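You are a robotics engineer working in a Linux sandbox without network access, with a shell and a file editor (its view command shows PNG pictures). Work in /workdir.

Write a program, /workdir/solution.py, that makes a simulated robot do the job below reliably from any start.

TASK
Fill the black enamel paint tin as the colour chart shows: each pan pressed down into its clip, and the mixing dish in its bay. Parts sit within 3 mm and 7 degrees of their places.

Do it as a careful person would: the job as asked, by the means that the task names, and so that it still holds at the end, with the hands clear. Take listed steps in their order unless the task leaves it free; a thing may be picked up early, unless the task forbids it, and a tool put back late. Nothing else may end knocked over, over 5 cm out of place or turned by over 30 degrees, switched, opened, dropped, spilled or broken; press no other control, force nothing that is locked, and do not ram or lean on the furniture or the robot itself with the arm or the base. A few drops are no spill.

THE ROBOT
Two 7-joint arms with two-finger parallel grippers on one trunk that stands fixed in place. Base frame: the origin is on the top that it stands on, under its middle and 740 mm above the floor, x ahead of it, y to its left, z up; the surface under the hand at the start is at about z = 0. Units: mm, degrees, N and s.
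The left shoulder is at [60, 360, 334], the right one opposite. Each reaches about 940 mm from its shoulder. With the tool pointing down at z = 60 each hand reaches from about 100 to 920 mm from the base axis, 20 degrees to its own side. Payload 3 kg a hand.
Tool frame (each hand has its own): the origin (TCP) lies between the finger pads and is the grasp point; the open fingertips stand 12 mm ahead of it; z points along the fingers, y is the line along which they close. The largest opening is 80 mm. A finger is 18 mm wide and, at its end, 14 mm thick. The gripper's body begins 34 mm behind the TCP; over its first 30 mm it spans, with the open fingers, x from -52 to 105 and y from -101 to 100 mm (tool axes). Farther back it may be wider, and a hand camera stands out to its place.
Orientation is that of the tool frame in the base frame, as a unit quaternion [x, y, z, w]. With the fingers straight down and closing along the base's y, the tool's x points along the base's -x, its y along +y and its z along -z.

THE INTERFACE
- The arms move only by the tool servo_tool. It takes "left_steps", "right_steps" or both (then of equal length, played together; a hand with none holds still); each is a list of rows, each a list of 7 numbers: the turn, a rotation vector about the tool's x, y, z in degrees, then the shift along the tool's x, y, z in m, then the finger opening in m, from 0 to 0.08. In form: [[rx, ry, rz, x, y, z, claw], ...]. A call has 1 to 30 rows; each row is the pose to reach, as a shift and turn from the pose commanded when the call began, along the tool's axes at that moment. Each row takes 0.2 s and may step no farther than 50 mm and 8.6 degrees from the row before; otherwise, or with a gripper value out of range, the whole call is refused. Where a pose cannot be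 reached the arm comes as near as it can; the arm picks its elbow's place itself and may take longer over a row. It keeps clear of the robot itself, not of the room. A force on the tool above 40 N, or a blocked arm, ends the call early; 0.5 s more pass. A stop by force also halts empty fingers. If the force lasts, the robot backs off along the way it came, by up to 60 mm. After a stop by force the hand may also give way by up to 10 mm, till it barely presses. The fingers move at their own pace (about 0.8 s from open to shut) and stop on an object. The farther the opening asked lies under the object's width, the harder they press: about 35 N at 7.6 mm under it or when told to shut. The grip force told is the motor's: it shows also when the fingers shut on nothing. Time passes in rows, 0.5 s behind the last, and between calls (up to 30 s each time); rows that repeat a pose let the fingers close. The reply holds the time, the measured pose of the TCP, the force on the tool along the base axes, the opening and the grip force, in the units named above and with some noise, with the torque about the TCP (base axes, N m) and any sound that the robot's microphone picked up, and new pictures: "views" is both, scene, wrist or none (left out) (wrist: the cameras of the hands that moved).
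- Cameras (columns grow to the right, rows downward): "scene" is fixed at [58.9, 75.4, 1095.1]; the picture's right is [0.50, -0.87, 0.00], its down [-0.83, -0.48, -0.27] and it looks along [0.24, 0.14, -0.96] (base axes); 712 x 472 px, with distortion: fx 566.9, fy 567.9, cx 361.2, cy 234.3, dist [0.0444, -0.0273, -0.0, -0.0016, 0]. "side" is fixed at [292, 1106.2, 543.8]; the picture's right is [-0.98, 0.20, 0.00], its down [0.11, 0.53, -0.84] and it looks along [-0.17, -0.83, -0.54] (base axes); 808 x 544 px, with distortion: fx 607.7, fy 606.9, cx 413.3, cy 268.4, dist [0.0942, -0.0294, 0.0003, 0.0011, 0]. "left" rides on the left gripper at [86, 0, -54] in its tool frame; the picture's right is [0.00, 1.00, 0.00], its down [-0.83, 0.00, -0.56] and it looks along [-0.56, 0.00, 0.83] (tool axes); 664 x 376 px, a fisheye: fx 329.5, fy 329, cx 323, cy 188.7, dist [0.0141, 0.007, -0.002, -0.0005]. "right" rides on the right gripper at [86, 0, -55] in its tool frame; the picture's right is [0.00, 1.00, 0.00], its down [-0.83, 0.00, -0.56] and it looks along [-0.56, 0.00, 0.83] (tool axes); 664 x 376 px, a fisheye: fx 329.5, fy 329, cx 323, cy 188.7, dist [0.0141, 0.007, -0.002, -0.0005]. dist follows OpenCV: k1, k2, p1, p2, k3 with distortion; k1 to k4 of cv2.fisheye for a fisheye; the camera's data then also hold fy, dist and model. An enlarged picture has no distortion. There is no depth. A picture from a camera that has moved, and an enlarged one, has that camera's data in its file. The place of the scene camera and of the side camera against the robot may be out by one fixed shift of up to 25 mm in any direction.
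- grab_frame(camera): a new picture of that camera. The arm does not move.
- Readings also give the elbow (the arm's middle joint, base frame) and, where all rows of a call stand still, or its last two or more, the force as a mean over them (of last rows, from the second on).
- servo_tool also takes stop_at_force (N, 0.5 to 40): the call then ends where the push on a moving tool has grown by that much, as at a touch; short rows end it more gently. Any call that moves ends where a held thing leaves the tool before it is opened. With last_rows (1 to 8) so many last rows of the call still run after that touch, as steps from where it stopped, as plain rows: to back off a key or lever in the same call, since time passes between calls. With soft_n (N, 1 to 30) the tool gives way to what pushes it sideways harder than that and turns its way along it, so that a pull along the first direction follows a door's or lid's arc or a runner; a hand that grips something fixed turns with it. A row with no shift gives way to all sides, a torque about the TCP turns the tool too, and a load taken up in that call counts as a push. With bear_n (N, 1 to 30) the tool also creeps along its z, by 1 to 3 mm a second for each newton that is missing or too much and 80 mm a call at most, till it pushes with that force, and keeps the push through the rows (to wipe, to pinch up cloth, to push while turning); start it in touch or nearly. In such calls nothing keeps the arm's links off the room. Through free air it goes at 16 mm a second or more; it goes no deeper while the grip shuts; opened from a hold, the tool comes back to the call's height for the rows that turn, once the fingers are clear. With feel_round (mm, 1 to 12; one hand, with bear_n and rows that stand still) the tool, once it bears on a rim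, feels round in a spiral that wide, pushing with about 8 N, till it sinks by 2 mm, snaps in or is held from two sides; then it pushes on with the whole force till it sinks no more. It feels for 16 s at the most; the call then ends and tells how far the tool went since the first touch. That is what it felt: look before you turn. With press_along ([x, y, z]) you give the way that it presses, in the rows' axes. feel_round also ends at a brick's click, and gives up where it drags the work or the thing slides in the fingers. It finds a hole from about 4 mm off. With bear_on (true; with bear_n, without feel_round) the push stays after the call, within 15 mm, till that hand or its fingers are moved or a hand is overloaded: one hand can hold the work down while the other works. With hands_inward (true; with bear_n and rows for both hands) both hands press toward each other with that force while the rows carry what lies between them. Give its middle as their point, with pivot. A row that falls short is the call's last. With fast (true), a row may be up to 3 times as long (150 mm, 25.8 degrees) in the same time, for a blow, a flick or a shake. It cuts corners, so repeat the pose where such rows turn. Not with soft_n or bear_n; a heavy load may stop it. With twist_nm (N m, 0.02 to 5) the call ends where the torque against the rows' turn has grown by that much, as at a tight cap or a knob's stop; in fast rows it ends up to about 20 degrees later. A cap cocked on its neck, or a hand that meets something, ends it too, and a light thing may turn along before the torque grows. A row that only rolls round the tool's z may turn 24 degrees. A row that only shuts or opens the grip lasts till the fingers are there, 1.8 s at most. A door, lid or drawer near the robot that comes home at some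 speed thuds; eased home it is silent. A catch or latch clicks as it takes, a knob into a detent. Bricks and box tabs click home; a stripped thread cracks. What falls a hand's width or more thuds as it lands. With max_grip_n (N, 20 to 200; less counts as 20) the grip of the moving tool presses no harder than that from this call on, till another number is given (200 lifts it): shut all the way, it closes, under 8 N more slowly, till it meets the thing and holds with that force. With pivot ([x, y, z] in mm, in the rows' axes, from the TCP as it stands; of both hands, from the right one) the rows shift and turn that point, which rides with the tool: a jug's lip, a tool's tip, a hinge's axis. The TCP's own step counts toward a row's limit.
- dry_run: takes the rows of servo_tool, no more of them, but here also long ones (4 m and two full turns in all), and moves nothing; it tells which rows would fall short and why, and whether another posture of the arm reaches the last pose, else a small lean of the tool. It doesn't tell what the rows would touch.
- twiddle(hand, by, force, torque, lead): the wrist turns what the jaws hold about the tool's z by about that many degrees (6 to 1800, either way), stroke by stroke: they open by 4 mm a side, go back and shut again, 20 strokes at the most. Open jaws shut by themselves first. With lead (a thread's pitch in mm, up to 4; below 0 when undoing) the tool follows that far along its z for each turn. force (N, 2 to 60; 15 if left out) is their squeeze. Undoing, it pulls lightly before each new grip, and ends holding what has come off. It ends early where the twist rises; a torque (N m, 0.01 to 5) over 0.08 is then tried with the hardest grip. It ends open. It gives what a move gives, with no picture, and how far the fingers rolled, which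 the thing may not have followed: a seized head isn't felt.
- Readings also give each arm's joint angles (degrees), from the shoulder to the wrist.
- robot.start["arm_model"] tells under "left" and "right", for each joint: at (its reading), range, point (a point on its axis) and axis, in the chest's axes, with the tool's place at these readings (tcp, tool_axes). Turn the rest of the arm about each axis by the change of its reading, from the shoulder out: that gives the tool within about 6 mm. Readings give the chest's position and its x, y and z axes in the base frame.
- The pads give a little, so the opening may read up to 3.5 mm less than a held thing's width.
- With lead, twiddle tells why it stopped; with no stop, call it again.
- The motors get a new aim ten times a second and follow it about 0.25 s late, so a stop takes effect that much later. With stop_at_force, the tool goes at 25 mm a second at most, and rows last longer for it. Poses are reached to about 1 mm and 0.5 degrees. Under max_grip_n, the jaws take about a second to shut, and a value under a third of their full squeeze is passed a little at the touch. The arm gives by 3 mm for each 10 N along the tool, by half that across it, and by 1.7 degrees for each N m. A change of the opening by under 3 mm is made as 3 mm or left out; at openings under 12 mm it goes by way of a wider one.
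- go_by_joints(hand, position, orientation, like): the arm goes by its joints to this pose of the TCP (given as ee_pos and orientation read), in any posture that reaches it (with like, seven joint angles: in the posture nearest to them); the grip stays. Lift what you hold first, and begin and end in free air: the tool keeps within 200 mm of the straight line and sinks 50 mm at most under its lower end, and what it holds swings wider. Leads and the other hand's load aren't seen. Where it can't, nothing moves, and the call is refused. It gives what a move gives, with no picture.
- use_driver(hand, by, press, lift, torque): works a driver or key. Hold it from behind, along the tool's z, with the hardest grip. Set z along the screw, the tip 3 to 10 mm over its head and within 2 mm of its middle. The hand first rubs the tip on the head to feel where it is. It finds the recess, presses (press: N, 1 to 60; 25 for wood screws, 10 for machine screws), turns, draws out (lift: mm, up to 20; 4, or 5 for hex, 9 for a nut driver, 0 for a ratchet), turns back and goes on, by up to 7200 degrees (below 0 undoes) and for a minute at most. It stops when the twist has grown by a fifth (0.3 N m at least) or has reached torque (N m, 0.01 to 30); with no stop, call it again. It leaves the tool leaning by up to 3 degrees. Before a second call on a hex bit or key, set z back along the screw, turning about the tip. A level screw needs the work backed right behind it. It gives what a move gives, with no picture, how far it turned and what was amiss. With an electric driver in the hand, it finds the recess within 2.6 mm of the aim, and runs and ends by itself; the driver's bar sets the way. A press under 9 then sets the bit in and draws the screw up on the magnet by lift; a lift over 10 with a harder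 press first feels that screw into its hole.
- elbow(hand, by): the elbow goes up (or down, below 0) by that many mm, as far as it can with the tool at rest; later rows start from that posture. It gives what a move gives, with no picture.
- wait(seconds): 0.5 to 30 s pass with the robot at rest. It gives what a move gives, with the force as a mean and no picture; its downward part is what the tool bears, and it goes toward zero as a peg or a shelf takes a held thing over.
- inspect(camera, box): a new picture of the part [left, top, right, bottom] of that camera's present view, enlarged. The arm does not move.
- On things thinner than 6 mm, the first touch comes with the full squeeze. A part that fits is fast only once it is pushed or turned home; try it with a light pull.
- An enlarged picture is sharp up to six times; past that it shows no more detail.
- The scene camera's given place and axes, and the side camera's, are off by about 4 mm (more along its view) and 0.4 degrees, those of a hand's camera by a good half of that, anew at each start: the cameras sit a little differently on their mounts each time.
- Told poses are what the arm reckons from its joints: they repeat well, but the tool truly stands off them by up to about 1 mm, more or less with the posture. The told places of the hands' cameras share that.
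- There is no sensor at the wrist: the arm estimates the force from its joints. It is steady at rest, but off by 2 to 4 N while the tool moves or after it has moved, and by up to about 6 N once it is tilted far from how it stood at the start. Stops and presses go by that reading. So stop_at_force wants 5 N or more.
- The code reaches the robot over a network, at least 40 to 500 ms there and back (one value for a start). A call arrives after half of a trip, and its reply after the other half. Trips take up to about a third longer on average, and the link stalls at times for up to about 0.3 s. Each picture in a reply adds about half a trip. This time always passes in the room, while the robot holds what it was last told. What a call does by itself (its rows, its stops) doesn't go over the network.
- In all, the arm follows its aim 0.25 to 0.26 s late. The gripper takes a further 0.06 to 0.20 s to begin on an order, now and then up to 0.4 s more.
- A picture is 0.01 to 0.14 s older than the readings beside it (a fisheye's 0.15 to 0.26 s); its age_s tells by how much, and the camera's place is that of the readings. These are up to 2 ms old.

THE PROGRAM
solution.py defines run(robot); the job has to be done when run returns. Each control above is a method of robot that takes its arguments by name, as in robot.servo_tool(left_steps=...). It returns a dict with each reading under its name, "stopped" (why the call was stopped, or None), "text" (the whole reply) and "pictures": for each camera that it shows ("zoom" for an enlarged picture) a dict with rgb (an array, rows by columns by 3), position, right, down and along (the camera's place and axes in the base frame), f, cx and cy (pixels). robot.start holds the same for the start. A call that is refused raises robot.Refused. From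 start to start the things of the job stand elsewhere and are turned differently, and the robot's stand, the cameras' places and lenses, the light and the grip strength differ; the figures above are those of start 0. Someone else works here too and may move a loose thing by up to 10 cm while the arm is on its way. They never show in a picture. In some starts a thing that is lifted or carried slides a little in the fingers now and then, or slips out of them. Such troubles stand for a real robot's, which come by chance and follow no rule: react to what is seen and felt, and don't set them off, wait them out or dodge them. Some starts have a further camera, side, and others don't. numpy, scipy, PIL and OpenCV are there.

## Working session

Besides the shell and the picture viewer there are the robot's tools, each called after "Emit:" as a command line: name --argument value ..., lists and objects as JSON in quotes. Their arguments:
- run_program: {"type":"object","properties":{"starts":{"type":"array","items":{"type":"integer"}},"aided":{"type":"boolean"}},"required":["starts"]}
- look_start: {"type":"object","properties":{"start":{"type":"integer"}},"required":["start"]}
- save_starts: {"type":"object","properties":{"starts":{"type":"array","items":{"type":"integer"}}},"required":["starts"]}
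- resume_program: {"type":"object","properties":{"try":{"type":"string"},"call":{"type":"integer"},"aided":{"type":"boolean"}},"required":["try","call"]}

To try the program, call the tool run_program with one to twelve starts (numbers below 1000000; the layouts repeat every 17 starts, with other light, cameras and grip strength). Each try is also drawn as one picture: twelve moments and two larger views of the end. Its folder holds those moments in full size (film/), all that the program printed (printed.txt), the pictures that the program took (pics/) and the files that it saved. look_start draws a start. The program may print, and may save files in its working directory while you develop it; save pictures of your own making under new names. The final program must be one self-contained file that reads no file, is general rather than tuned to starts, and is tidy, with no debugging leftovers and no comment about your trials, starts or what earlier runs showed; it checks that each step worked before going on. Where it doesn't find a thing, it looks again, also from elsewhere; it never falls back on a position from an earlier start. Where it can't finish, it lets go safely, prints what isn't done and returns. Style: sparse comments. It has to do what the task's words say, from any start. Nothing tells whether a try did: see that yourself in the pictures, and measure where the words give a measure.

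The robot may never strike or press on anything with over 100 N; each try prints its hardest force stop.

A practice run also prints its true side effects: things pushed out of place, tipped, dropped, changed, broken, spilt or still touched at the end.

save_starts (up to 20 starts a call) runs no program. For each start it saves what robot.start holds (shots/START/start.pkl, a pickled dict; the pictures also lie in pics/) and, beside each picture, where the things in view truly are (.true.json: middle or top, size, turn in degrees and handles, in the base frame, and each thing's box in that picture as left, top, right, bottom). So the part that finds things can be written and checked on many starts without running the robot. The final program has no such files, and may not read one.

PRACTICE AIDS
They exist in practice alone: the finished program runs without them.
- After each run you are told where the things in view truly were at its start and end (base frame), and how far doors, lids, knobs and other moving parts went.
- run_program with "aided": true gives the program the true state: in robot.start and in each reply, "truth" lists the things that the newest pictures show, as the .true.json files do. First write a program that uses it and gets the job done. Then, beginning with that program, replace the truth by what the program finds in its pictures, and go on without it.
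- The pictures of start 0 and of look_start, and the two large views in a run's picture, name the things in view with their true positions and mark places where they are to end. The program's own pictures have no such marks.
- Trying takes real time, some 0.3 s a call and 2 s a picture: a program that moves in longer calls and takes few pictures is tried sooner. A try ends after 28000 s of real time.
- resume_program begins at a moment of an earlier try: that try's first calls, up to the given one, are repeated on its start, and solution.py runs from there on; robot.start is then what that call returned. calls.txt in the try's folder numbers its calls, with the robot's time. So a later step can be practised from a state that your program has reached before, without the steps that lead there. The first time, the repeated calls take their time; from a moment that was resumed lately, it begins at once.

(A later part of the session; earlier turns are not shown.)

```bash
cd /workdir && cat src/00_head.py src/10_body.py src/20_room.py
```

```text
"""Fills the paint tin as the colour chart shows. Units: mm, degrees, N; all places in the base frame."""
from contextlib import suppress
from copy import copy
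from dataclasses import dataclass, replace
from itertools import islice, product

import cv2
import numpy as np
from scipy import fft, ndimage
from scipy.optimize import linear_sum_assignment
from scipy.spatial import ConvexHull
from scipy.spatial.transform import Rotation

UP = np.array([0.0, 0.0, 1.0])


def turn(axis, angle):
    return Rotation.from_euler(axis, angle, degrees=True).as_matrix()


def pointing_down(yaw, lean=0.0, roll=0.0):
    """Tool axes that close along yaw + 90; a positive lean lifts the hand's camera."""
    return turn('z', yaw) @ np.diag([-1.0, 1.0, -1.0]) @ turn('y', lean) @ turn('x', roll)


def yaw_of(R):
    return np.degrees(np.arctan2(R[1, 0], R[0, 0]))


def wrap(angle, period=360.0):
    return (angle + period / 2) % period - period / 2


def norm(v):
    return np.linalg.norm(v, axis=-1)


# ---------------------------------------------------------------- the robot's shape and reach

def beads(a, b, radius, gap=0.8):
    a, b = np.array(a, float), np.array(b, float)
    count = int(np.ceil(norm(b - a) / (gap * radius))) + 1
    return [[*p, radius] for p in np.linspace(a, b, count)]


# Links 1 to 6 as capsules, with the arm stretched straight up from its foot.
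LINKS = [
    (1, (0, 0, 170), (0, 0, 250), 58), (1, (0, -20, 270), (0, -72, 333), 57),
    (2, (0, 20, 333), (0, 72, 333), 57), (2, (0, 45, 385), (0, 0, 445), 56), (2, (0, 0, 490), (0, 0, 490), 57),
    (3, (0, 0, 535), (0, 0, 575), 57), (3, (40, 30, 612), (82, 56, 649), 55),
    (4, (82, -56, 649), (40, -30, 688), 55), (4, (0, 0, 725), (0, 0, 765), 56),
    (5, (0, 0, 800), (0, 25, 835), 54), (5, (0, 65, 875), (0, 92, 985), 36), (5, (0, 40, 1033), (0, 82, 1033), 48),
    (6, (0, 0, 1033), (-45, 0, 1033), 47), (6, (-88, 0, 995), (-88, 0, 1045), 47)]
HAND = np.array(
    beads((0, 0, -165), (0, 0, -135), 45) + beads((0, -62, -128), (0, 62, -128), 33)
    + beads((0, -72, -92), (0, 72, -92), 29) + beads((0, -80, -68), (0, 80, -68), 23)
    + beads((0, -85, -52), (0, 85, -52), 18) + beads((-10, -93, -43), (-10, 93, -43), 9, 2.5)
    + beads((10, -93, -43), (10, 93, -43), 9, 2.5) + [[0, y, -108, 18] for y in (-88, 88)]
    + [[-45, y, z, 8] for y in (-8, 8) for z in (-55, -68, -80)]
    + beads((40, 0, -95), (72, 0, -80), 9) + [[92, 0, -69, 21]])
FINGER = np.array(
    [[x, y, z, 1] for x, z in ((-8.2, 11.2), (0, 11.2), (8.2, 11.2), (-8.2, 3), (8.2, 3), (-8.2, -6), (8.2, -6))
     for y in (1, 7.5, 14)] + [[x, 14, -13, 6] for x in (-4, 4)] + [[0, 17, -27, 11]], float)


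def hand_balls(opening):
    finger = FINGER + [0, opening / 2, 0, 0]
    return np.concatenate([HAND, finger, finger * [1, -1, 1, 1]])


class Solid:
    """A box with rounded upright edges."""

    def __init__(self, centre, size, R=np.eye(3), rounding=0.0, margin=0.0):
        self.centre, self.half, self.R = np.array(centre, float), np.array(size) / 2, R
        self.rounding, self.margin = rounding, margin

    def distance(self, points):
        d = np.abs((points - self.centre) @ self.R) - self.half + [self.rounding, self.rounding, 0]
        flat = norm(np.maximum(d[..., :2], 0)) + np.minimum(d[..., :2].max(-1), 0) - self.rounding
        outside = np.hypot(np.maximum(flat, 0), np.maximum(d[..., 2], 0))
        return outside + np.minimum(np.maximum(flat, d[..., 2]), 0) - self.margin

    def blocks(self, eye, points):
        """Whether the box stands between the eye and each point."""
        start, way = (eye - self.centre) @ self.R, (points - eye) @ self.R + 1e-9
        one, other = (-self.half - start) / way, (self.half - start) / way
        return np.minimum(one, other).max(-1).clip(0) < np.maximum(one, other).min(-1).clip(max=1)


class Arm:
    def __init__(self, name, model, chest):
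        self.name = name
        self.low, self.high = np.array(model['range'], float).T
        self.points = np.array(model['point']) + chest
        self.axes = np.array(model['axis']) / norm(np.array(model['axis']))[:, None]
        self.tcp = np.array(model['tcp']) + chest
        self.tool_axes = Rotation.from_matrix(np.array(model['tool_axes']).T).as_matrix()
        R, t = self.frames(-np.array([model['at']], float))
        self.tcp, self.tool_axes = R[7][0] @ self.tcp + t[7][0], R[7][0] @ self.tool_axes
        self.points = np.array([R[i][0] @ self.points[i] + t[i][0] for i in range(7)])
        self.axes = np.array([R[i][0] @ self.axes[i] for i in range(7)])
        self.foot = self.points[0] * [1, 1, 0]
        self.sense = np.sign(self.axes[0, 2])
        balls = [(link, ball) for link, a, b, radius in LINKS for ball in beads(a, b, radius)]
        self.link = np.array([link for link, _ in balls])
        self.body = np.array([ball for _, ball in balls]) * [1, self.sense, 1, 1] + [*self.foot, 0]

    def frames(self, q):
        R, t = [np.tile(np.eye(3), (len(q), 1, 1))], [np.zeros((len(q), 3))]
        for i in range(7):
            step = Rotation.from_rotvec(np.radians(q[:, i, None]) * self.axes[i]).as_matrix()
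            t.append(t[-1] + np.einsum('nij,nj->ni', R[-1], self.points[i] - step @ self.points[i]))
            R.append(R[-1] @ step)
        return R, t

    def tool(self, q):
        R, t = self.frames(np.atleast_2d(q))
        return R[7] @ self.tcp + t[7], R[7] @ self.tool_axes

    def balls(self, q):
        R, t = self.frames(q)
        return np.stack([R[link] @ ball[:3] + t[link] for link, ball in zip(self.link, self.body)], 1)

    def slack(self, q):
        return np.minimum(q - self.low, self.high - q)

    def solve(self, place, axes, q, rounds=60, ease=1.0):
        """Damped inverse kinematics for a batch of poses, easing the joints off their limits."""
        q = np.clip(np.array(q, float), self.low + 2, self.high - 2)
        for k in range(rounds + 1):
            R, t = self.frames(q)
            tcp = R[7] @ self.tcp + t[7]
            twist = Rotation.from_matrix(axes @ (R[7] @ self.tool_axes).transpose(0, 2, 1)).as_rotvec()
            error = np.concatenate([place - tcp, 250 * twist], 1)
            if k == rounds:
                return q, (norm(error) < 0.5) & (self.slack(q).min(1) > 1.9)
            about = np.stack([R[i] @ self.axes[i] for i in range(7)], 1)
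            through = np.stack([R[i] @ self.points[i] + t[i] for i in range(7)], 1)
            J = np.radians(np.concatenate([np.cross(about, tcp[:, None] - through), 250 * about], 2))
            away = np.exp((self.low - q) / 7) - np.exp((q - self.high) / 7)
            push = 6 * ease * away * (k < rounds - 8)
            weighted = J / (1 + 30 * away ** 2)[..., None]
            system = J.transpose(0, 2, 1) @ weighted + 0.03 * np.eye(6)
            error -= np.einsum('nji,nj->ni', J, push)
            step = (weighted @ np.linalg.solve(system, error[..., None]))[..., 0] + push
            step *= np.minimum(1, 15 / (np.abs(step).max(1, keepdims=True) + 1e-9))
            q = np.clip(q + step, self.low + 2, self.high - 2)

    def postures(self, place, axes):
        """Joint solutions from several elbow swings; gives them with the index of their pose."""
        place, axes = np.array(place, float), np.array(axes)
        wrist = place - 200 * axes[:, :, 2] - self.foot
        bearing = self.sense * np.degrees(np.arctan2(wrist[:, 1], wrist[:, 0]))
        seeds = []
        for swing in (0, 45, -45, 85, -85):
            q = np.tile([swing, 15 + abs(swing) / 5, -swing, 140, swing, 35, 0.0], (len(place), 1))
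            q[:, 0] = wrap(q[:, 0] + bearing)
            tool = self.tool(q)[1]
            left = Rotation.from_matrix(tool.transpose(0, 2, 1) @ axes).as_quat()
            roll = np.degrees(2 * np.arctan2(left[:, 2], left[:, 3])) * np.sign(self.axes[6] @ self.tool_axes[:, 2])
            middle = (self.low[6] + self.high[6]) / 2
            q[:, 6] = middle + wrap(roll - middle)
            seeds.append(q)
        index = np.tile(np.arange(len(place)), len(seeds))
        q, ok = self.solve(place[index], axes[index], np.concatenate(seeds))
        return q[ok], index[ok]

    def strain(self, q):
        near_limit = (40 * np.exp(-self.slack(q) / 5)).sum(1)
        stretched = 30 * np.exp((27 - q[:, 3]) / 8)
        return near_limit + stretched + (q[:, 2] / 45) ** 2 + (q[:, 4] / 38) ** 2


def fixtures(arms):
    """The camera post, the arms' feet, and the bounds of the workplace ahead and to the right."""
    solids = [Solid((0, 0, 28), (94, 94, 56), rounding=47), Solid((0, 0, 70), (72, 72, 36), rounding=30),
              Solid((-12, 0, 96), (160, 52, 22)), Solid((-85, 0, 540), (50, 50, 900), turn('y', -11), 25),
              Solid((1185, 0, 500), (1000, 4000, 3000)), Solid((0, -1100, 500), (4000, 1000, 3000))]
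    for arm in arms:
        solids += [Solid(arm.foot + [0, 0, 20], (144, 144, 40), rounding=72),
                   Solid(arm.foot + [0, 0, 70], (130, 130, 140), rounding=65),
                   Solid(arm.foot + [-65, 0, 50], (170, 150, 100), rounding=40),
                   Solid(arm.foot + [-55, 0, 7], (200, 190, 14), rounding=25)]
    return solids


# ---------------------------------------------------------------- obstacles and ways round them

class Room:
    """What the arms must keep clear of."""

    def __init__(self, arms):
        self.arms = arms
        # The arms' own control holds the hands this far off their bases.
        bases = [Solid(arm.foot + 75 * UP, (204, 204, 160), rounding=102) for arm in arms.values()]
        self.solids = {'fixtures': fixtures(arms.values()), 'bases': bases}
        self.joints, self.refused = {}, []
        self.clutter = None

    def gaps(self, centres, radius, ignore=()):
        """The least distance to any thing for each row of balls, up to 30 mm."""
        points, size = centres.reshape(-1, 3), np.tile(radius + 2 * (radius > 5), len(centres))
        gap = np.minimum(points[:, 2] - size - 0.5, 30)
        low = np.flatnonzero(points[:, 2] - size < 60)
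        for key, solids in self.solids.items():
            for solid in () if key in ignore else solids:
                reach = np.abs(solid.R) @ solid.half + solid.margin + 30
                near = low if solid.centre[2] + reach[2] < 60 else np.arange(len(points))
                near = near[(np.abs(points[near] - solid.centre) < reach + size[near, None]).all(1)]
                gap[near] = np.minimum(gap[near], solid.distance(points[near]) - size[near])
        if self.clutter is not None:
            gap = np.minimum(gap, self.clutter.distance(points) - size)
        return gap.reshape(len(centres), -1).min(1)

    def hand_gaps(self, tools, opening, ignore=()):
        balls = hand_balls(opening)
        return self.gaps(np.array([tool(balls[:, :3]) for tool in tools]), balls[:, 3], ignore)

    def clearance(self, arm, q, opening, load=None, ignore=(), other=None):
        """For each posture, the least distance to anything, and that to the robot beyond what its control likes."""
        place, axes = arm.tool(q)
        hand = hand_balls(opening) if load is None else np.concatenate([hand_balls(opening), load])
        body = arm.balls(q)
        centres = np.concatenate([body, place[:, None] + hand[:, :3] @ axes.transpose(0, 2, 1)], 1)
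        radius = np.concatenate([arm.body[:, 3], hand[:, 3]])
        link = np.concatenate([arm.link, np.full(len(hand), 7)])

        def between(part, balls, girth):
            part = part & (radius > 5)
            mine = centres[:, part]
            square = (mine ** 2).sum(2)[..., None] + (balls ** 2).sum(2)[:, None] - 2 * mine @ balls.transpose(0, 2, 1)
            return (np.sqrt(np.maximum(square, 0)) - radius[part, None] - girth).min((1, 2))

        mate = self.mate(arm)
        at = np.array([self.joints[mate.name] if other is None else other], float)
        place, axes = mate.tool(at)
        theirs = np.concatenate([mate.balls(at)[0], place + HAND[:, :3] @ axes[0].T, place])
        trunk, forearm = arm.link <= 2, (arm.link > 2) & (arm.body[:, 2] < 950)
        own = np.array([between(link >= 5, body[:, trunk], arm.body[trunk, 3]),
                        between(link == 7, body[:, trunk], arm.body[trunk, 3]),
                        between(link == 7, body[:, forearm], arm.body[forearm, 3]),
                        between(link > 0, theirs[None], np.r_[mate.body[:, 3], HAND[:, 3], 55])]).T
        things = self.gaps(centres[:, link > 2], radius[link > 2], ignore)
        return np.minimum(things, (own - [8, 15, 0, 16]).min(1)), (own - [22, 48, 20, 55]).min(1)

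    def shadowed(self, arm, q, lines):
        """Whether the robot or the chart stands in a line of sight, for each posture."""
        mate = self.mate(arm)
        gap = np.min([solid.distance(lines) for key in ('fixtures', 'chart') for solid in self.solids.get(key, ())], 0)
        for who, balls in ((arm, arm.balls(q)), (mate, mate.balls(np.array([self.joints[mate.name]])))):
            gap = np.minimum(gap, (norm(lines[:, :, None] - balls[:, None]) - who.body[:, 3]).min(2))
        return gap.min(1) < 6

    def robot_balls(self):
        balls = beads((0, 0, 30), (0, 0, 90), 52) + beads((-10, 0, 130), (-90, 0, 550), 30) + [[45, 0, 96, 32]]
        for name, arm in self.arms.items():
            balls += beads(arm.foot + 40 * UP, arm.foot + 100 * UP, 70)
            balls += np.c_[arm.balls(self.joints[name][None])[0], arm.body[:, 3] + 4].tolist()
        return np.array(balls)

    def was_refused(self, arm, q):
        return any(name == arm.name and np.abs(q - old).max() < 12 for name, old in self.refused)

    def mate(self, arm):
        return self.arms['left' if arm.name == 'right' else 'right']

    def route(self, arm, start, goal, opening, load=None, ignore=()):
        """Postures to pass from start to goal: level and low if that is clear, else higher, else searched for."""
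        def gaps(q):
            return np.array(self.clearance(arm, q, opening, load, ignore))

        ends = np.array([start, goal])
        end_gaps, end_places = gaps(ends), arm.tool(ends)[0]

        def clear(path):
            q = np.concatenate([np.linspace(a, b, int(np.abs(b - a).max() / 1.5) + 2) for a, b in zip(path, path[1:])])
            away = norm(arm.tool(q)[0][:, None] - end_places)
            return (gaps(q) > np.minimum(9, (np.minimum(end_gaps, 9)[:, None] - 1.5 + away / 12).min(2))).all()

        share = np.linspace(0, 1, int(np.abs(goal - start).max() / 50) + 2)
        even = start + share[:, None] * (goal - start)
        place, axes = arm.tool(even)
        place[:, 2] = np.interp(share, [0, 1], end_places[:, 2])
        for lift in (0, 30, 70, 130, 220):
            q, ok = arm.solve(place + lift * UP, axes, even, 25, 0.3)
            inner = list(np.where(ok[:, None], q, even)[slice(1, -1) if lift == 0 else slice(None)])
            if clear([start, *inner, goal]):
                path = [start, *inner, goal]
                return path[1:] if load is not None and lift == 0 else shorten(path, clear)[1:]
        path = search(arm, start, goal, clear)
        return path and shorten(path, clear)[1:]


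def shorten(path, clear):
    short, i = [path[0]], 0
    while i < len(path) - 1:
        i = next((j for j in range(len(path) - 1, i + 1, -1) if clear([path[i], path[j]])), i + 1)
        short.append(path[i])
    return short


def search(arm, start, goal, clear):
    """Grows a tree of postures from each end until they meet."""
    rng = np.random.default_rng(1)
    weight = np.array([1, 1, 0.7, 0.8, 0.4, 0.4, 0.25])
    trees = [[[start]], [[goal]]]

    def grow(tree, aim, reach):
        branch = min(tree, key=lambda b: norm((b[-1] - aim) * weight))
        share = min(1, reach / (norm((aim - branch[-1]) * weight) + 1e-6))
        step = branch[-1] + share * (aim - branch[-1])
        if not clear([branch[-1], step]):
            return None
        tree.append(branch + [step])
        return tree[-1]

    for k in range(700):
        mine, theirs = trees[k % 2], trees[1 - k % 2]
        aim = start + rng.random() * (goal - start) + rng.normal(size=7) * rng.uniform(8, 45)
        branch = grow(mine, np.clip(aim, arm.low + 4, arm.high - 4), rng.uniform(5, 30))
        while branch and (joined := grow(theirs, branch[-1], 25)):
            if np.allclose(joined[-1], branch[-1]):
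                path = branch + joined[-2::-1]
                return path[::-1] if k % 2 else path
    return None
```

```bash
cd /workdir && cat src/30_camera.py src/35_shape.py src/40_things.py
```

```text
# ---------------------------------------------------------------- pictures

class View:
    """A picture with its camera."""

    def __init__(self, picture, shift=0.0):
        self.rgb = np.asarray(picture['rgb'])
        self.origin = np.array(picture['position'], float) + shift
        self.axes = np.array([picture['right'], picture['down'], picture['along']], float).T
        self.focal = np.array([picture['f'], picture.get('fy', picture['f'])])
        self.middle = np.array([picture['cx'], picture['cy']])
        self.fisheye = picture['dist'] if picture.get('model') == 'fisheye' else None
        self.size = np.array(self.rgb.shape[1::-1])
        self.hidden = np.zeros(self.rgb.shape[:2], np.uint8)
        self.level = max(np.percentile(self.rgb[::4, ::4], 85), 60.0)

    def pixels(self, points):
        local = (np.asarray(points) - self.origin) @ self.axes
        if self.fisheye is None:
            return local[..., :2] / np.maximum(local[..., 2:], 1e-3) * self.focal + self.middle
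        off = norm(local[..., :2]) + 1e-9
        angle = np.minimum(np.arctan2(off, local[..., 2]), 1.4)
        angle = angle * np.polyval([*self.fisheye[::-1], 1], angle ** 2)
        return local[..., :2] * (angle / off)[..., None] * self.focal + self.middle

    def hide(self, balls):
        """Masks what the balls cover."""
        ring = np.linspace(0, 2 * np.pi, 14)[:, None]
        for ball in balls:
            sight = ball[:3] - self.origin
            if sight @ self.axes[:, 2] > ball[3]:
                across = np.linalg.svd(sight[None])[2][1:] * ball[3]
                outline = self.pixels(ball[:3] + np.cos(ring) * across[0] + np.sin(ring) * across[1])
                cv2.fillPoly(self.hidden, [np.clip(outline, -9999, 9999).astype(np.int32)], 1)

    def sees(self, points):
        at = np.round(self.pixels(points)).clip(-1, self.size).astype(int)
        inside = ((at >= 2) & (at < self.size - 2)).all(-1)
        at = at * inside[..., None]
        return inside & (self.hidden[at[..., 1], at[..., 0]] == 0)

    def sample(self, points, image=None):
        at = self.pixels(points).astype(np.float32)
        image = self.rgb if image is None else image
        return cv2.remap(image, at[..., 0], at[..., 1], cv2.INTER_LINEAR, borderMode=cv2.BORDER_REPLICATE)

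    def slide(self, points, height):
        """Where the lines of sight to points meet a level."""
        sight = points - self.origin
        return self.origin + sight * (height - self.origin[2]) / sight[..., 2:]


def sheet(centre, size, pitch, R=np.eye(3)):
    """A grid of points in the x-y plane of a frame."""
    u, v = (np.arange(-side / 2, side / 2 + 1e-6, pitch) for side in size)
    return centre + u[None, :, None] * R[:, 0] + v[:, None, None] * R[:, 1]


# ---------------------------------------------------------------- finding shapes by their edges

@dataclass(eq=False)
class Pose:
    centre: np.ndarray
    R: np.ndarray

    def __call__(self, points):
        return self.centre + np.asarray(points, float) @ self.R.T

    def local(self, points):
        return (points - self.centre) @ self.R

    def __matmul__(self, other):
        return Pose(self(other.centre), self.R @ other.R)

    def inverse(self):
        return Pose(self.local(np.zeros(3)), self.R.T)

    def moved(self, shift=0.0, spin=0.0):
        return Pose(self.centre + shift, self.R @ turn('z', spin))

    def solid(self, size, centre=(0, 0, 0), **options):
        """A box that stands on a point of this frame."""
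        return Solid(self(np.add(centre, size[2] / 2 * UP)), size, self.R, **options)


def outline(centre, size, sign=0, facing=0, sides='xy', trim=0.0):
    """Edges of a level rectangle. Sign 1 is brighter inside; facing 1 shows only from outside, -1 from inside."""
    edges = []
    for axis, side in product(map('xy'.index, sides), (-1, 1)):
        across, along = side * np.eye(3)[axis], np.eye(3)[1 - axis]
        edges.append((centre + across * size[axis] / 2, along * (size[1 - axis] - 2 * trim), across, sign, facing))
    return edges


class Shape:
    def __init__(self, edges, piece=15.0):
        pieces = [(middle + span * ((k + 0.5) / count - 0.5), span / count, *rest) for middle, span, *rest in edges
                  for count in [int(np.ceil(norm(span) / piece))] for k in range(count)]
        self.middle, self.span, self.across, self.sign, self.facing = map(np.array, zip(*pieces))

    def search(self, view, centre, size, pitch, yaws, least, tolerance=1.0):
        """Level poses where the picture's edges run like the shape's, with their scores."""
        ground = sheet(centre, (size, size), pitch)
        sharp = max(pitch * view.focal[0] / norm(view.origin - centre) / 2.5, 0.3)
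        image = view.sample(ground, cv2.GaussianBlur(view.rgb.astype(np.float32), (0, 0), sharp))
        slope = (cv2.Scharr(image, -1, 1, 0) + 1j * cv2.Scharr(image, -1, 0, 1)) / (32 * view.level)
        tensor = (slope ** 2).mean(2) * view.sees(ground)
        tensor = ndimage.gaussian_filter(tensor / (np.abs(tensor) + 0.025 ** 2), tolerance / pitch)
        side = fft.next_fast_len(len(ground) + int(norm(self.middle[:, :2]).max() / pitch) + 2)
        spectrum = fft.fft2(tensor.astype(np.complex64), (side, side))
        top = self.facing == 0
        points = (self.middle[top] + np.linspace(-0.45, 0.45, 10)[:, None, None] * self.span[top]) @ [1, 1j, 0]
        weight = np.tile((self.across[top] @ [1, 1j, 0]) ** 2 * norm(self.span[top]), (10, 1))
        best, angle = np.zeros(tensor.shape), np.zeros(tensor.shape)
        for yaw in yaws:
            spin = np.exp(1j * np.radians(yaw))
            at = points * spin / pitch
            kernel = np.zeros((side, side), np.complex64)
            np.add.at(kernel, (np.round(at.imag).astype(int), np.round(at.real).astype(int)), weight * spin ** 2)
            score = fft.ifft2(spectrum * fft.fft2(kernel).conj()).real[:len(best), :len(best)] / np.abs(weight).sum()
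            angle[score > best] = yaw
            best = np.maximum(best, score)
        peaks = np.argwhere((best > least) & (best == ndimage.maximum_filter(best, int(12 / pitch) + 1)))
        found = [(best[i, j], Pose(ground[i, j] * [1, 1, 0], turn('z', angle[i, j]))) for i, j in peaks]
        return sorted(found, key=lambda peak: -peak[0])

    def responses(self, view, pose, offsets, covers):
        """How strong each visible piece's edge is at offsets across it."""
        middle, span, across = pose(self.middle), self.span @ pose.R.T, self.across @ pose.R.T
        sight = middle - view.origin
        normal = np.cross(span, sight)
        gain = (normal * across).sum(1)
        seen = view.sees(middle + span / 2) & view.sees(middle - span / 2) & (np.abs(gain) > 0.2 * norm(normal))
        seen &= self.facing * (sight * across).sum(1) <= -0.1 * norm(sight) * np.abs(self.facing)
        for solid, share in product(covers, (-0.4, 0.4)):
            seen &= ~solid.blocks(view.origin, middle + share * span)
        if not seen.any():
            return None
        grid = (middle[seen, None, None] + np.linspace(-0.47, 0.47, 16)[:, None, None] * span[seen, None, None]
                + offsets[:, None] * across[seen, None, None])
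        profile = view.sample(grid.reshape(-1, len(offsets), 3)).reshape(*grid.shape).mean(1)
        step = offsets[1] - offsets[0]
        blur = max(0.8 * np.median(norm(sight[seen])) / view.focal[0], 0.12, 0.6 * step)
        slope = ndimage.gaussian_filter1d(profile, blur / step, 1, order=1) * blur / step / view.level
        sign = self.sign[seen, None]
        strength = np.sqrt((slope ** 2).mean(2)) * (sign * slope.mean(2) <= 0)
        return strength / (strength + 0.04), middle[seen], normal[seen] / gain[seen, None], seen

    def fit(self, views, pose, shifts, turns, covers=(), finest=0.2):
        """Moves the pose within the given shifts (vectors) and turns (rotation vectors) to where the edges are."""
        twists = np.array([[*shift, 0, 0, 0] for shift in shifts] + [[0, 0, 0, *np.radians(t)] for t in turns], float)
        steps = np.array(list(product(np.linspace(-1, 1, 9 if len(twists) < 5 else 5), repeat=len(twists))))
        while True:
            spread = norm(twists[:, :3]).max()
            offsets = np.linspace(-1, 1, 97) * (2.5 * spread + 1)
            found = [r for view in views if (r := self.responses(view, pose, offsets, covers))]
            if not found:
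                return pose, np.zeros(1)
            strength, middle, normal, _ = map(np.concatenate, zip(*found))
            strength = ndimage.maximum_filter1d(strength, 1 + 2 * int(spread / 6 / (offsets[1] - offsets[0])), 1)
            moved = steps @ twists @ np.c_[normal, np.cross(middle - pose.centre, normal)].T
            at = np.clip((moved - offsets[0]) / (offsets[1] - offsets[0]), 0, len(offsets) - 1.001)
            rows, index = np.arange(len(middle)), at.astype(int)
            met = strength[rows, index] * (index + 1 - at) + strength[rows, index + 1] * (at - index)
            best = np.argmax(met.mean(1) - 0.003 * (steps ** 2).sum(1) * min(spread, 1))
            twist = steps[best] @ twists
            pose = Pose(pose.centre + twist[:3], Rotation.from_rotvec(twist[3:]).as_matrix() @ pose.R)
            if spread <= finest:
                return pose, met[best]
            twists = twists * 0.4

    def settle(self, views, pose, shift, yaw, height=0.0, covers=(), finest=0.2):
        """Fits a level pose; its height may change along the first view's line of sight."""
        sight = views[0].origin - pose.centre
        shifts = [pose.R[:, 0] * shift, pose.R[:, 1] * shift] + [sight * height / sight[2]] * (height > 0)
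        return self.fit(views, pose, shifts, [UP * yaw], covers, finest)


# ---------------------------------------------------------------- the things of the job

PAN_SIZE, DISH_SIZE = np.array([19.0, 30.0, 12.0]), np.array([40.0, 100.0, 14.0])
PLATE, TRAY = 8.0, 6.0

# The tin's x runs toward the dish, its y toward the hinge. Places 0 to 7 are the hinge row, 16 is the bay.
PITCH, ROW, BAY = 22.4, 25.05, 16
PLACES = np.array([[-29.57 + PITCH * (k - 3.5), v, PLATE] for v in (ROW, -ROW) for k in range(8)] + [[98.1, 0, 6.3]])
DIVIDERS = np.array([[-29.57 + PITCH * (k - 4), v, 12.1] for v in (ROW, -ROW) for k in range(9)])
GUIDES = [([98.1 + u, v, 11.9], (2.75, 14)) for u in (-22.3, 22.3) for v in (-40, 40)]
RAILS = [([98.1, v, 11.9], (48, 2.75)) for v in (-52.1, 52.1)]
TIN = Shape(outline([0, 0, 20.8], (260, 120.7), 1, trim=9) + outline([-29.57, 0, PLATE], (187.3, 98.9), trim=2)
            + [edge for place in DIVIDERS for edge in outline(place, (1.3, 21), sides='x')]
            + [edge for place in PLACES[:BAY] for edge in outline(place + 6 * UP, (9, 34.2), sides='y')]
            + [edge for place, size in GUIDES for edge in outline(place, size, 1, sides='x')]
            + [edge for place, size in RAILS for edge in outline(place, size, 1, sides='y')], 22)

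PAN_OUTLINE = Shape(outline([0, 0, 12], (18.1, 29.1), trim=1.5), 30)
PAN = Shape(outline([0, 0, 12], (18.8, 29.7), 1, trim=1) + outline([0, 0, 12], (17, 27.9), -1, trim=1), 10)
HELD_PAN = Shape(outline([0, 0, 12], (17, 27.9), -1, trim=1.5) + outline([0, 0, 12], (19, 30), sides='x', trim=3), 7)
DISH = Shape(outline([0, 0, 14], (39.8, 99.8), 1, trim=3)
             + [edge for v in (-32, 0, 32) for edge in outline([0, v, 14], (32.4, 29.3), trim=6)], 20)

# The chart is a leaning A3 card; its x runs along its foot, its y up its face.
CHART_LEAN = turn('z', -90) @ turn('x', 59.5)
SWATCHES = np.array([[-175.3 + 41 * k, v, 0] for v in (195.5, 97) for k in range(8)])
CHART = Shape([edge for place in SWATCHES for edge in outline(place, (35.5, 69.5), -1, trim=3)]
              + outline([0, 148.5, 0], (420, 297), 1, trim=10), 70)
CHART_ROW = Shape([edge for a in SWATCHES[:8, 0] for edge in outline([0, -a, 0], (16, 35.5), sides='y')])


def patch(view, pose, centre, size, pitch=1.0):
    """The colours seen on a rectangle of a thing."""
    points = sheet(pose(centre), size, pitch, pose.R)
    return view.sample(points)[view.sees(points)].astype(float)


def find_chart(view):
    """The chart's pose and the colours of its sixteen places relative to its paper."""
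    best, row = (0, None), CHART_LEAN @ [0, SWATCHES[0, 1], 0]
    middle = view.origin * [0, 1, 0] + [600, 0, row[2] + 5]
    for _, pose in CHART_ROW.search(view, middle, 900, 2.5, range(-45, 46, 2), 0.25, 2.5)[:8]:
        pose = Pose(pose(5 * UP - row * [1, 0, 0]), pose.R @ CHART_LEAN)
        for shift in (20, 6):
            pose, met = CHART.settle([view], pose, shift, shift / 6, finest=1)
        best = max(best, (met.sum() / len(CHART.sign), pose), key=lambda found: found[0])
    score, pose = best
    if score < 0.4 or not view.sees(pose(SWATCHES)).all():
        return None
    paper = [np.percentile(patch(view, pose, [a, 153, 0], (41, 20), 2), 80, axis=0) for a in SWATCHES[:, 0]]
    paint = [np.median(patch(view, pose, place, (18, 40), 2), 0) for place in SWATCHES]
    return pose, np.array(paint) / paper, score


def find_tin(views, covers=()):
    """The tin's pose and how well it fits, from whole pictures."""
    best = (0, None)
    for view in views:
        below = view.origin * [1, 1, 0] + 14 * UP
        for _, pose in TIN.search(view, below, 620, 2.5, range(0, 360, 3), 0.2, 2.0)[:2]:
            for spin in (0, 180):
                fitted, met = TIN.settle([view], Pose(pose.centre, pose.R @ turn('z', spin)), 8, 3, 3, covers, 1)
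                best = max(best, (met.sum() / len(TIN.sign), fitted), key=lambda found: found[0])
    return best


@dataclass(eq=False)
class Part:
    """A pan, or the dish if it has no colour."""
    pose: Pose
    colour: np.ndarray = None
    on_tray: bool = False
    blur: float = 0.0

    @property
    def size(self):
        return DISH_SIZE if self.colour is None else PAN_SIZE

    @property
    def shape(self):
        return DISH if self.colour is None else PAN

    def span(self, spin):
        """The width between the fingers; along its length the dish is held by its two cross walls."""
        if spin % 90:
            return norm(self.size[:2])
        return self.size[0] if spin % 180 else 34.7 if self.colour is None else self.size[1]


def blur_at(view, pose):
    sight = view.origin - pose.centre
    return norm(sight) ** 3 / sight[2] ** 2


def rings_of(view, pose):
    """The colours along a pan's four sides, from inside its rim to well outside, and the white of the rim."""
    sides = PAN_OUTLINE.middle[:, None] + np.linspace(-0.5, 0.5, 16)[:, None] * PAN_OUTLINE.span[:, None]
    rings = [pose(sides + PAN_OUTLINE.across[:, None] * offset) for offset in (-2.5, -0.3, 0, 0.3, 2.5, 9)]
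    rings = np.array([np.median(view.sample(ring), 1) for ring in rings], float)
    white = np.sort(rings[1:4].max(0), 0)[1:].mean(0) + 1
    return rings / white, white


def paint_of(view, pose):
    """A pan's colour relative to its white rim."""
    return np.median(patch(view, pose, 12 * UP, (13, 24)), 0) / rings_of(view, pose)[1]


def read_pan(view, pose):
    """The pan with its colour, if a pan lies there paint up."""
    inside = patch(view, pose, 12 * UP, (13, 24))
    if len(inside) < 250 or view.sees(pose(PAN.middle)).mean() < 0.85:
        return None
    rings, white = rings_of(view, pose)
    paint, rim, ground = paint_of(view, pose), rings[1:4].max(0).min(1), np.median(rings[5].mean(1))
    even = (inside / white).std(0).mean() < 0.06 and np.abs(rings[0] - paint).mean(1).max() < 0.08
    coloured = (rim - rings[0].min(1)).min() > 0.2
    pale = (rim - rings[4].min(1)).min() > 0.15 and ground < 0.8 and paint.min() > 0.6
    return Part(pose, paint, ground < 0.4, blur_at(view, pose)) if even and (coloured or pale) else None


def find_pans(view, centre, size):
    found = []
    for _, pose in PAN_OUTLINE.search(view, centre * [1, 1, 0] + 15 * UP, size, 0.9, range(0, 180, 6), 0.42)[:40]:
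        pose, _ = PAN.settle([view], Pose(pose.centre + 3 * UP, pose.R), 2.5, 6, finest=0.4)
        if seen := read_pan(view, pose):
            pose.centre = view.slide(pose(12 * UP), 12 + TRAY * seen.on_tray) - 12 * UP
            found.append(seen)
    return found


def find_dish(view, centre, size):
    """The best fit of the dish and its score."""
    best = (0, None)
    for _, pose in DISH.search(view, centre * [1, 1, 0] + 18 * UP, size, 1.5, range(0, 180, 3), 0.35, 1.5)[:4]:
        pose, met = DISH.settle([view], Pose(pose.centre + 4 * UP, pose.R), 3, 3, 5, finest=0.4)
        body = np.concatenate([patch(view, pose, [u, 0, 14], (1, 90)) for u in (-18, 18)])
        if len(met) == len(DISH.sign) and np.median(body) > 0.7 * view.level:
            best = max(best, (np.sort(met)[:-6].mean(), pose), key=lambda found: found[0])
    return best


def colour_gaps(paints, swatches):
    """How unlike each paint is to each swatch of the chart; brightness counts less than hue."""
    gap = np.array(paints)[:, None] - (0.075 + 0.75 * swatches)
    return norm(gap - 0.55 * gap.mean(2, keepdims=True))


def pads(opening):
    """The borders of the black finger pads in the tool's frame."""
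    edges = [((9, 9.12, 2.5), (0, 0, 11), (0, 1, 0)), ((0, 7.32, -5.3), (14, 0, 0), (0, 1, 0)),
             ((6.5, 4.5, 12.57), (0, 6, 0), (0, 0, 1)), ((-9, 4.5, -4.12), (0, 6, 0), (0, 0, -1))]
    return Shape([(np.add(middle, [0, opening / 2, 0]) * side, np.array(span), across * side, -1, 0)
                  for middle, span, across in edges for side in np.array([[1, 1, 1], [1, -1, 1]])], 6)
```

```bash
cd /workdir && cat src/45_clutter.py src/60_hand.py
```

```text
def disc(radius):
    return cv2.getStructuringElement(cv2.MORPH_ELLIPSE, (2 * radius + 1,) * 2)


class Clutter:
    """A height map of all else on the bench: the trays' rims, and what the pictures have not shown to be free."""
    CELL, RIM = 2.0, 10.5
    HEIGHTS = np.array([RIM, 44, 56, 68, 80, 92, 104, 128, 164, 200, 248, 296])

    def __init__(self):
        self.ground = sheet(np.array([300, 200, self.RIM - 1]), (1000, 1800), self.CELL)
        self.rims, self.known = np.zeros(self.ground.shape[:2], bool), np.zeros(self.ground.shape[:2], np.uint8)
        self.rim_view, self.tops = np.zeros((2, *self.rims.shape))

    def cells(self, points):
        at = np.round((points[..., :2] - self.ground[0, 0, :2]) / self.CELL).astype(int)
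        return at[..., 1].clip(0, self.rims.shape[0] - 1), at[..., 0].clip(0, self.rims.shape[1] - 1)

    def add_rims(self, view):
        """Rims are narrow strips of wood colour."""
        sight = view.origin - self.ground
        quality = view.sees(self.ground) * (sight[..., 2] / norm(sight)) ** 2 / norm(sight)
        colour = view.sample(self.ground, cv2.GaussianBlur(view.rgb, (0, 0), 1)).astype(np.float32) + 12
        warmth = np.log(colour[..., 0] / colour[..., 2])
        strip = (cv2.morphologyEx(warmth, cv2.MORPH_TOPHAT, disc(3)) > 0.2) & (quality > 0)
        strip &= warmth > np.log(np.median((view.rgb[..., 0] + 12.0) / (view.rgb[..., 2] + 12.0))) + 0.2
        pieces, _ = ndimage.label(strip, np.ones((3, 3)))
        better = quality > 0.9 * self.rim_view
        self.rims[better] = ((np.bincount(pieces.ravel()) > 22)[pieces] & strip)[better]
        self.rim_view = np.maximum(self.rim_view, quality)

    def carve(self, views, flat, tall):
        """Keeps the space that is unseen, or is seen mostly against edges other than known things' and wood's own."""
        for solid in flat + tall:
            corners = solid.centre + np.array(list(product((-1, 1), repeat=3))) * solid.half @ solid.R.T
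            cv2.fillConvexPoly(self.known, cv2.convexHull(np.int32(self.cells(corners)[::-1]).T.copy()), 1)
        known = cv2.dilate(self.known | self.rims, disc(8)) > 0
        voxels = (self.ground[::3, ::3][~known[::3, ::3]] + np.arange(26, 290, 12)[:, None, None] * UP).reshape(-1, 3)
        voxels = voxels[voxels[:, 2] < np.where(voxels[:, 0] > 500, 290, 130)]
        plain, edged, explained, unseen = votes = np.zeros((4, len(voxels)), int)
        for view in views:
            image = cv2.GaussianBlur(view.rgb.astype(np.float32), (0, 0), 1.3)
            slope = np.sqrt((cv2.Scharr(image, -1, 1, 0) ** 2 + cv2.Scharr(image, -1, 0, 1) ** 2).mean(2)) / 32
            slope *= ndimage.minimum_filter(np.log((image[..., 0] + 12) / (image[..., 2] + 12)), 5) < 0.25
            behind = known | ndimage.binary_dilation(
                np.any([solid.blocks(view.origin, self.ground) for solid in tall], 0), iterations=8)
            edge = (view.sample(self.ground, slope) > 0.016 * view.level) & ~behind
            edge = cv2.morphologyEx(cv2.dilate(np.uint8(edge), disc(2)), cv2.MORPH_CLOSE, disc(5))
            fields, _ = ndimage.label(1 - edge)
            kind = np.where(behind, 2, edge | (np.bincount(fields.ravel()) < 5000)[fields])
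            kind[~view.sees(self.ground) | (norm(self.ground - view.origin) > 2 * view.origin[2])] = 3
            kind[[0, -1]] = kind[:, [0, -1]] = 3
            index = np.flatnonzero(voxels[:, 2] < view.origin[2] - 20)
            votes[kind[self.cells(view.slide(voxels[index], self.RIM))], index] += 1
        taken = voxels[(edged > 3 * plain) & (edged >= explained) | (plain + explained == 0)]
        tops, feet = np.zeros((2, *known.shape))
        np.maximum.at(tops, self.cells(taken), taken[:, 2] + 6)
        feet[self.cells(taken[taken[:, 2] < 55])] = 1
        feet = cv2.morphologyEx(cv2.dilate(feet, np.ones((3, 3))), cv2.MORPH_OPEN, disc(3))
        self.tops = cv2.dilate(tops, np.ones((3, 3))) * cv2.dilate(feet, disc(15))

    def update(self):
        layers = [self.rims] + [self.tops > below for below in self.HEIGHTS[:-1]]
        self.gaps = np.stack([cv2.distanceTransform(1 - np.uint8(layer), cv2.DIST_L2, 5) for layer in layers], -1)
        self.gaps = np.minimum(self.gaps, 500) * self.CELL - self.CELL / 2

    def distance(self, points):
        flat, above = self.gaps[self.cells(points)], points[..., 2:] - self.HEIGHTS
        return (np.hypot(flat.clip(0), above.clip(0)) + np.maximum(flat, above).clip(max=0)).min(-1)


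# ---------------------------------------------------------------- driving a hand

LENS = np.array([86.0, 0.0, -54.0])
PARK = np.array([0, -35, 0, 105, 0, 110, -45.0])


class Trouble(Exception):
    """A step did not work; the job looks again and goes on."""


class Hand:
    def __init__(self, robot, room, name):
        self.robot, self.room, self.name, self.arm = robot, room, name, room.arms[name]
        self.note(robot.start)
        self.aim, self.asked = self.tool, 80.0
        self.part = self.held = self.span = None
        self.camera = robot.start['pictures'].get(name) or robot.grab_frame(camera=name)['pictures'][name]
        view = View(self.camera)
        self.mount = self.tool.inverse() @ Pose(view.origin, view.axes)
        self.lens_shift = np.zeros(3)

    def note(self, reply):
        self.tool = Pose(np.array(reply[self.name + '_ee_pos'], float),
                         Rotation.from_quat(reply[self.name + '_orientation']).as_matrix())
        self.width = reply[self.name + '_gripper_width']
        self.joints = self.room.joints[self.name] = np.array(reply[self.name + '_joint angles'], float)
        log('   ', round(reply['time'], 1), self.name[0], self.tool.centre.round(2), 'w', self.width, 'q', *np.int32(self.joints), 'F', reply[self.name + '_ft_force'], reply['stopped'] or '', reply.get('sound') or '')
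        return reply['stopped']

    def rows(self, goal, step):
        change = self.aim.inverse() @ goal
        twist = Rotation.from_matrix(change.R).as_rotvec(degrees=True)
        count = int(np.clip(np.ceil(max(norm(change.centre) / step, norm(twist) / 5)), 1, 27))
        return [np.r_[twist * k / count, change.centre * k / count / 1000, self.asked / 1000].tolist()
                for k in range(1, count + 1)]

    def reaches(self, goal):
        text = self.robot.dry_run(**{self.name + '_steps': self.rows(goal, 15)})['text']
        if 'fall short' in text: log('dry', text[-200:])
        return 'fall short' not in text

    def glide(self, goal, step=10.0, hold=0, **options):
        """A straight move; gives the reason where it was stopped."""
        rows = self.rows(goal, step)
        stopped = self.note(self.robot.servo_tool(**{self.name + '_steps': rows + rows[-1:] * hold}, **options))
        if stopped:
            way = goal.centre - self.aim.centre
            goal = goal.moved(way * ((self.tool.centre - goal.centre) @ way) / max(way @ way, 1e-6))
        self.aim = self.tool if stopped and 'now the measured' in stopped else goal
        return stopped

    def move(self, goal, step=10.0, **options):
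        if stopped := self.glide(goal, step, **options):
            raise Trouble(f'the {self.name} hand was stopped: {stopped}')

    def back_off(self, goal, step=10.0):
        if self.glide(goal, step):
            self.move(goal, step / 2)

    def grip(self, opening):
        if abs(opening - self.asked) > 0.1 or abs(opening - self.width) > 1.5:
            self.asked = opening
            self.glide(self.aim)

    def holds(self):
        return self.width > self.asked + 3

    def load(self):
        """Points on the underside of the held part."""
        if self.part is not None:
            points = self.held(sheet(np.zeros(3), self.part.size[:2], self.part.size[0] / 2).reshape(-1, 3))
            return np.c_[points, np.full(len(points), 2.0)]

    def travel(self, goal):
        """Goes to a posture by a clear way; tells whether it got there."""
        path = self.room.route(self.arm, self.joints, np.array(goal, float), self.width, self.load())
        if path is None: log('no route', self.name, self.joints.round(), np.round(goal))
        for stop in path or ():
            hops = int(np.abs((stop - self.joints) * [1, 1, 1, 1, 0.7, 0.7, 0.3]).max() / 55) + 1
            if not all(self.hop(q) for q in np.linspace(self.joints, stop, hops + 1)[1:]):
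                self.room.refused.append((self.name, goal))
                return False
        return path is not None

    def hop(self, q, splits=2):
        goal = Pose(*(values[0] for values in self.arm.tool(q)))
        try:
            reply = self.robot.go_by_joints(hand=self.name, position=goal.centre.tolist(), like=q.tolist(),
                                            orientation=Rotation.from_matrix(goal.R).as_quat().tolist())
        except self.robot.Refused as refusal:
            log('refused', self.name, q.round(), 'from', self.joints.round(), splits)
            return splits > 0 and self.hop((self.joints + q) / 2, splits - 1) and self.hop(q, splits - 1)
        stopped = self.note(reply)
        self.aim = self.tool if stopped else goal
        if stopped:
            raise Trouble(f'the {self.name} arm was stopped: {stopped}')
        return True

    def park(self):
        return np.abs(self.joints - PARK).max() < 8 or self.travel(PARK)

    def picture(self, points=None):
        """A picture of the hand's camera, enlarged to the given points if there are any."""
        if points is None:
            picture = self.robot.grab_frame(camera=self.name)['pictures'][self.name]
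        else:
            whole, lens = View(self.camera), self.tool @ self.mount
            whole.origin, whole.axes = lens(lens.R.T @ self.tool.R @ self.lens_shift), lens.R
            at = whole.pixels(points).reshape(-1, 2)
            low = np.clip(at.min(0), 0, whole.size - 40)
            box = np.r_[low, np.clip(at.max(0), low + 40, whole.size)]
            picture = self.robot.inspect(camera=self.name, box=[int(side) for side in box])['pictures']['zoom']
        view = View(picture, self.tool.R @ self.lens_shift)
        view.tool = self.tool
        finger = np.array([[x, y + self.width / 2, z] for x in (-5, 0, 5) for z in range(8, -36, -4)
                           for y in np.array([5, 8, 12]) + np.clip(-0.7 * (z + 5), 0, 12)], float)
        finger = self.tool(np.concatenate([finger, finger * [1, -1, 1]]))
        view.hide(np.concatenate([np.c_[finger, np.full(len(finger), 6)], self.room.robot_balls()]))
        keep(self, view, picture)
        return view

    def calibrate(self, views):
        """Finds where the camera truly sits from the finger pads in its pictures, and corrects them."""
        own = []
        for view in views:
            if view.fisheye is not None:
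                own.append(copy(view))
                own[-1].origin, own[-1].axes = view.tool.local(view.origin), view.tool.R.T @ view.axes
                own[-1].hidden = 0 * view.hidden
        pose = Pose(np.zeros(3), np.eye(3))
        for spread, finest in ((6, 1), (2, 0.1)):
            pose, _ = pads(self.width).fit(own, pose, spread * np.eye(3), [], finest=finest)
        self.lens_shift -= pose.centre
        log('lens', self.name, self.lens_shift.round(2))
        for view in views:
            view.origin = view.origin - view.tool.R @ pose.centre

    def face(self, spot, distances=(380, 440, 500), slants=(0, 12, 24, 36), yaws=range(0, 360, 30)):
        """Brings the camera to where it shows a spot; tells whether it got there."""
        options = list(product(distances, slants, yaws))
        distance, slant, _ = np.array(options, float).T
        axes = np.array([pointing_down(yaw, 24 - tilt) for _, tilt, yaw in options])
        sight = np.array([turn('z', yaw) @ turn('y', -tilt) @ -UP for _, tilt, yaw in options]) * distance[:, None]
        q, index = self.arm.postures(spot - sight - axes @ LENS, axes)
        cost = self.arm.strain(q) + (slant / 3 + distance / 30)[index] + np.abs(q - self.joints).max(1) / 30
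        tries = 0
        for k in np.argsort(cost):
            line = spot - sight[index[k]] * np.linspace(0.07, 0.92, 20)[None, :, None]
            if (not self.room.was_refused(self.arm, q[k]) and not self.room.shadowed(self.arm, q[[k]], line)[0]
                    and (np.ravel(self.room.clearance(self.arm, q[[k]], self.width, self.load())) > [10, -15]).all()):
                if self.travel(q[k]):
                    return True
                if (tries := tries + 1) == 4:
                    break
        return False
```

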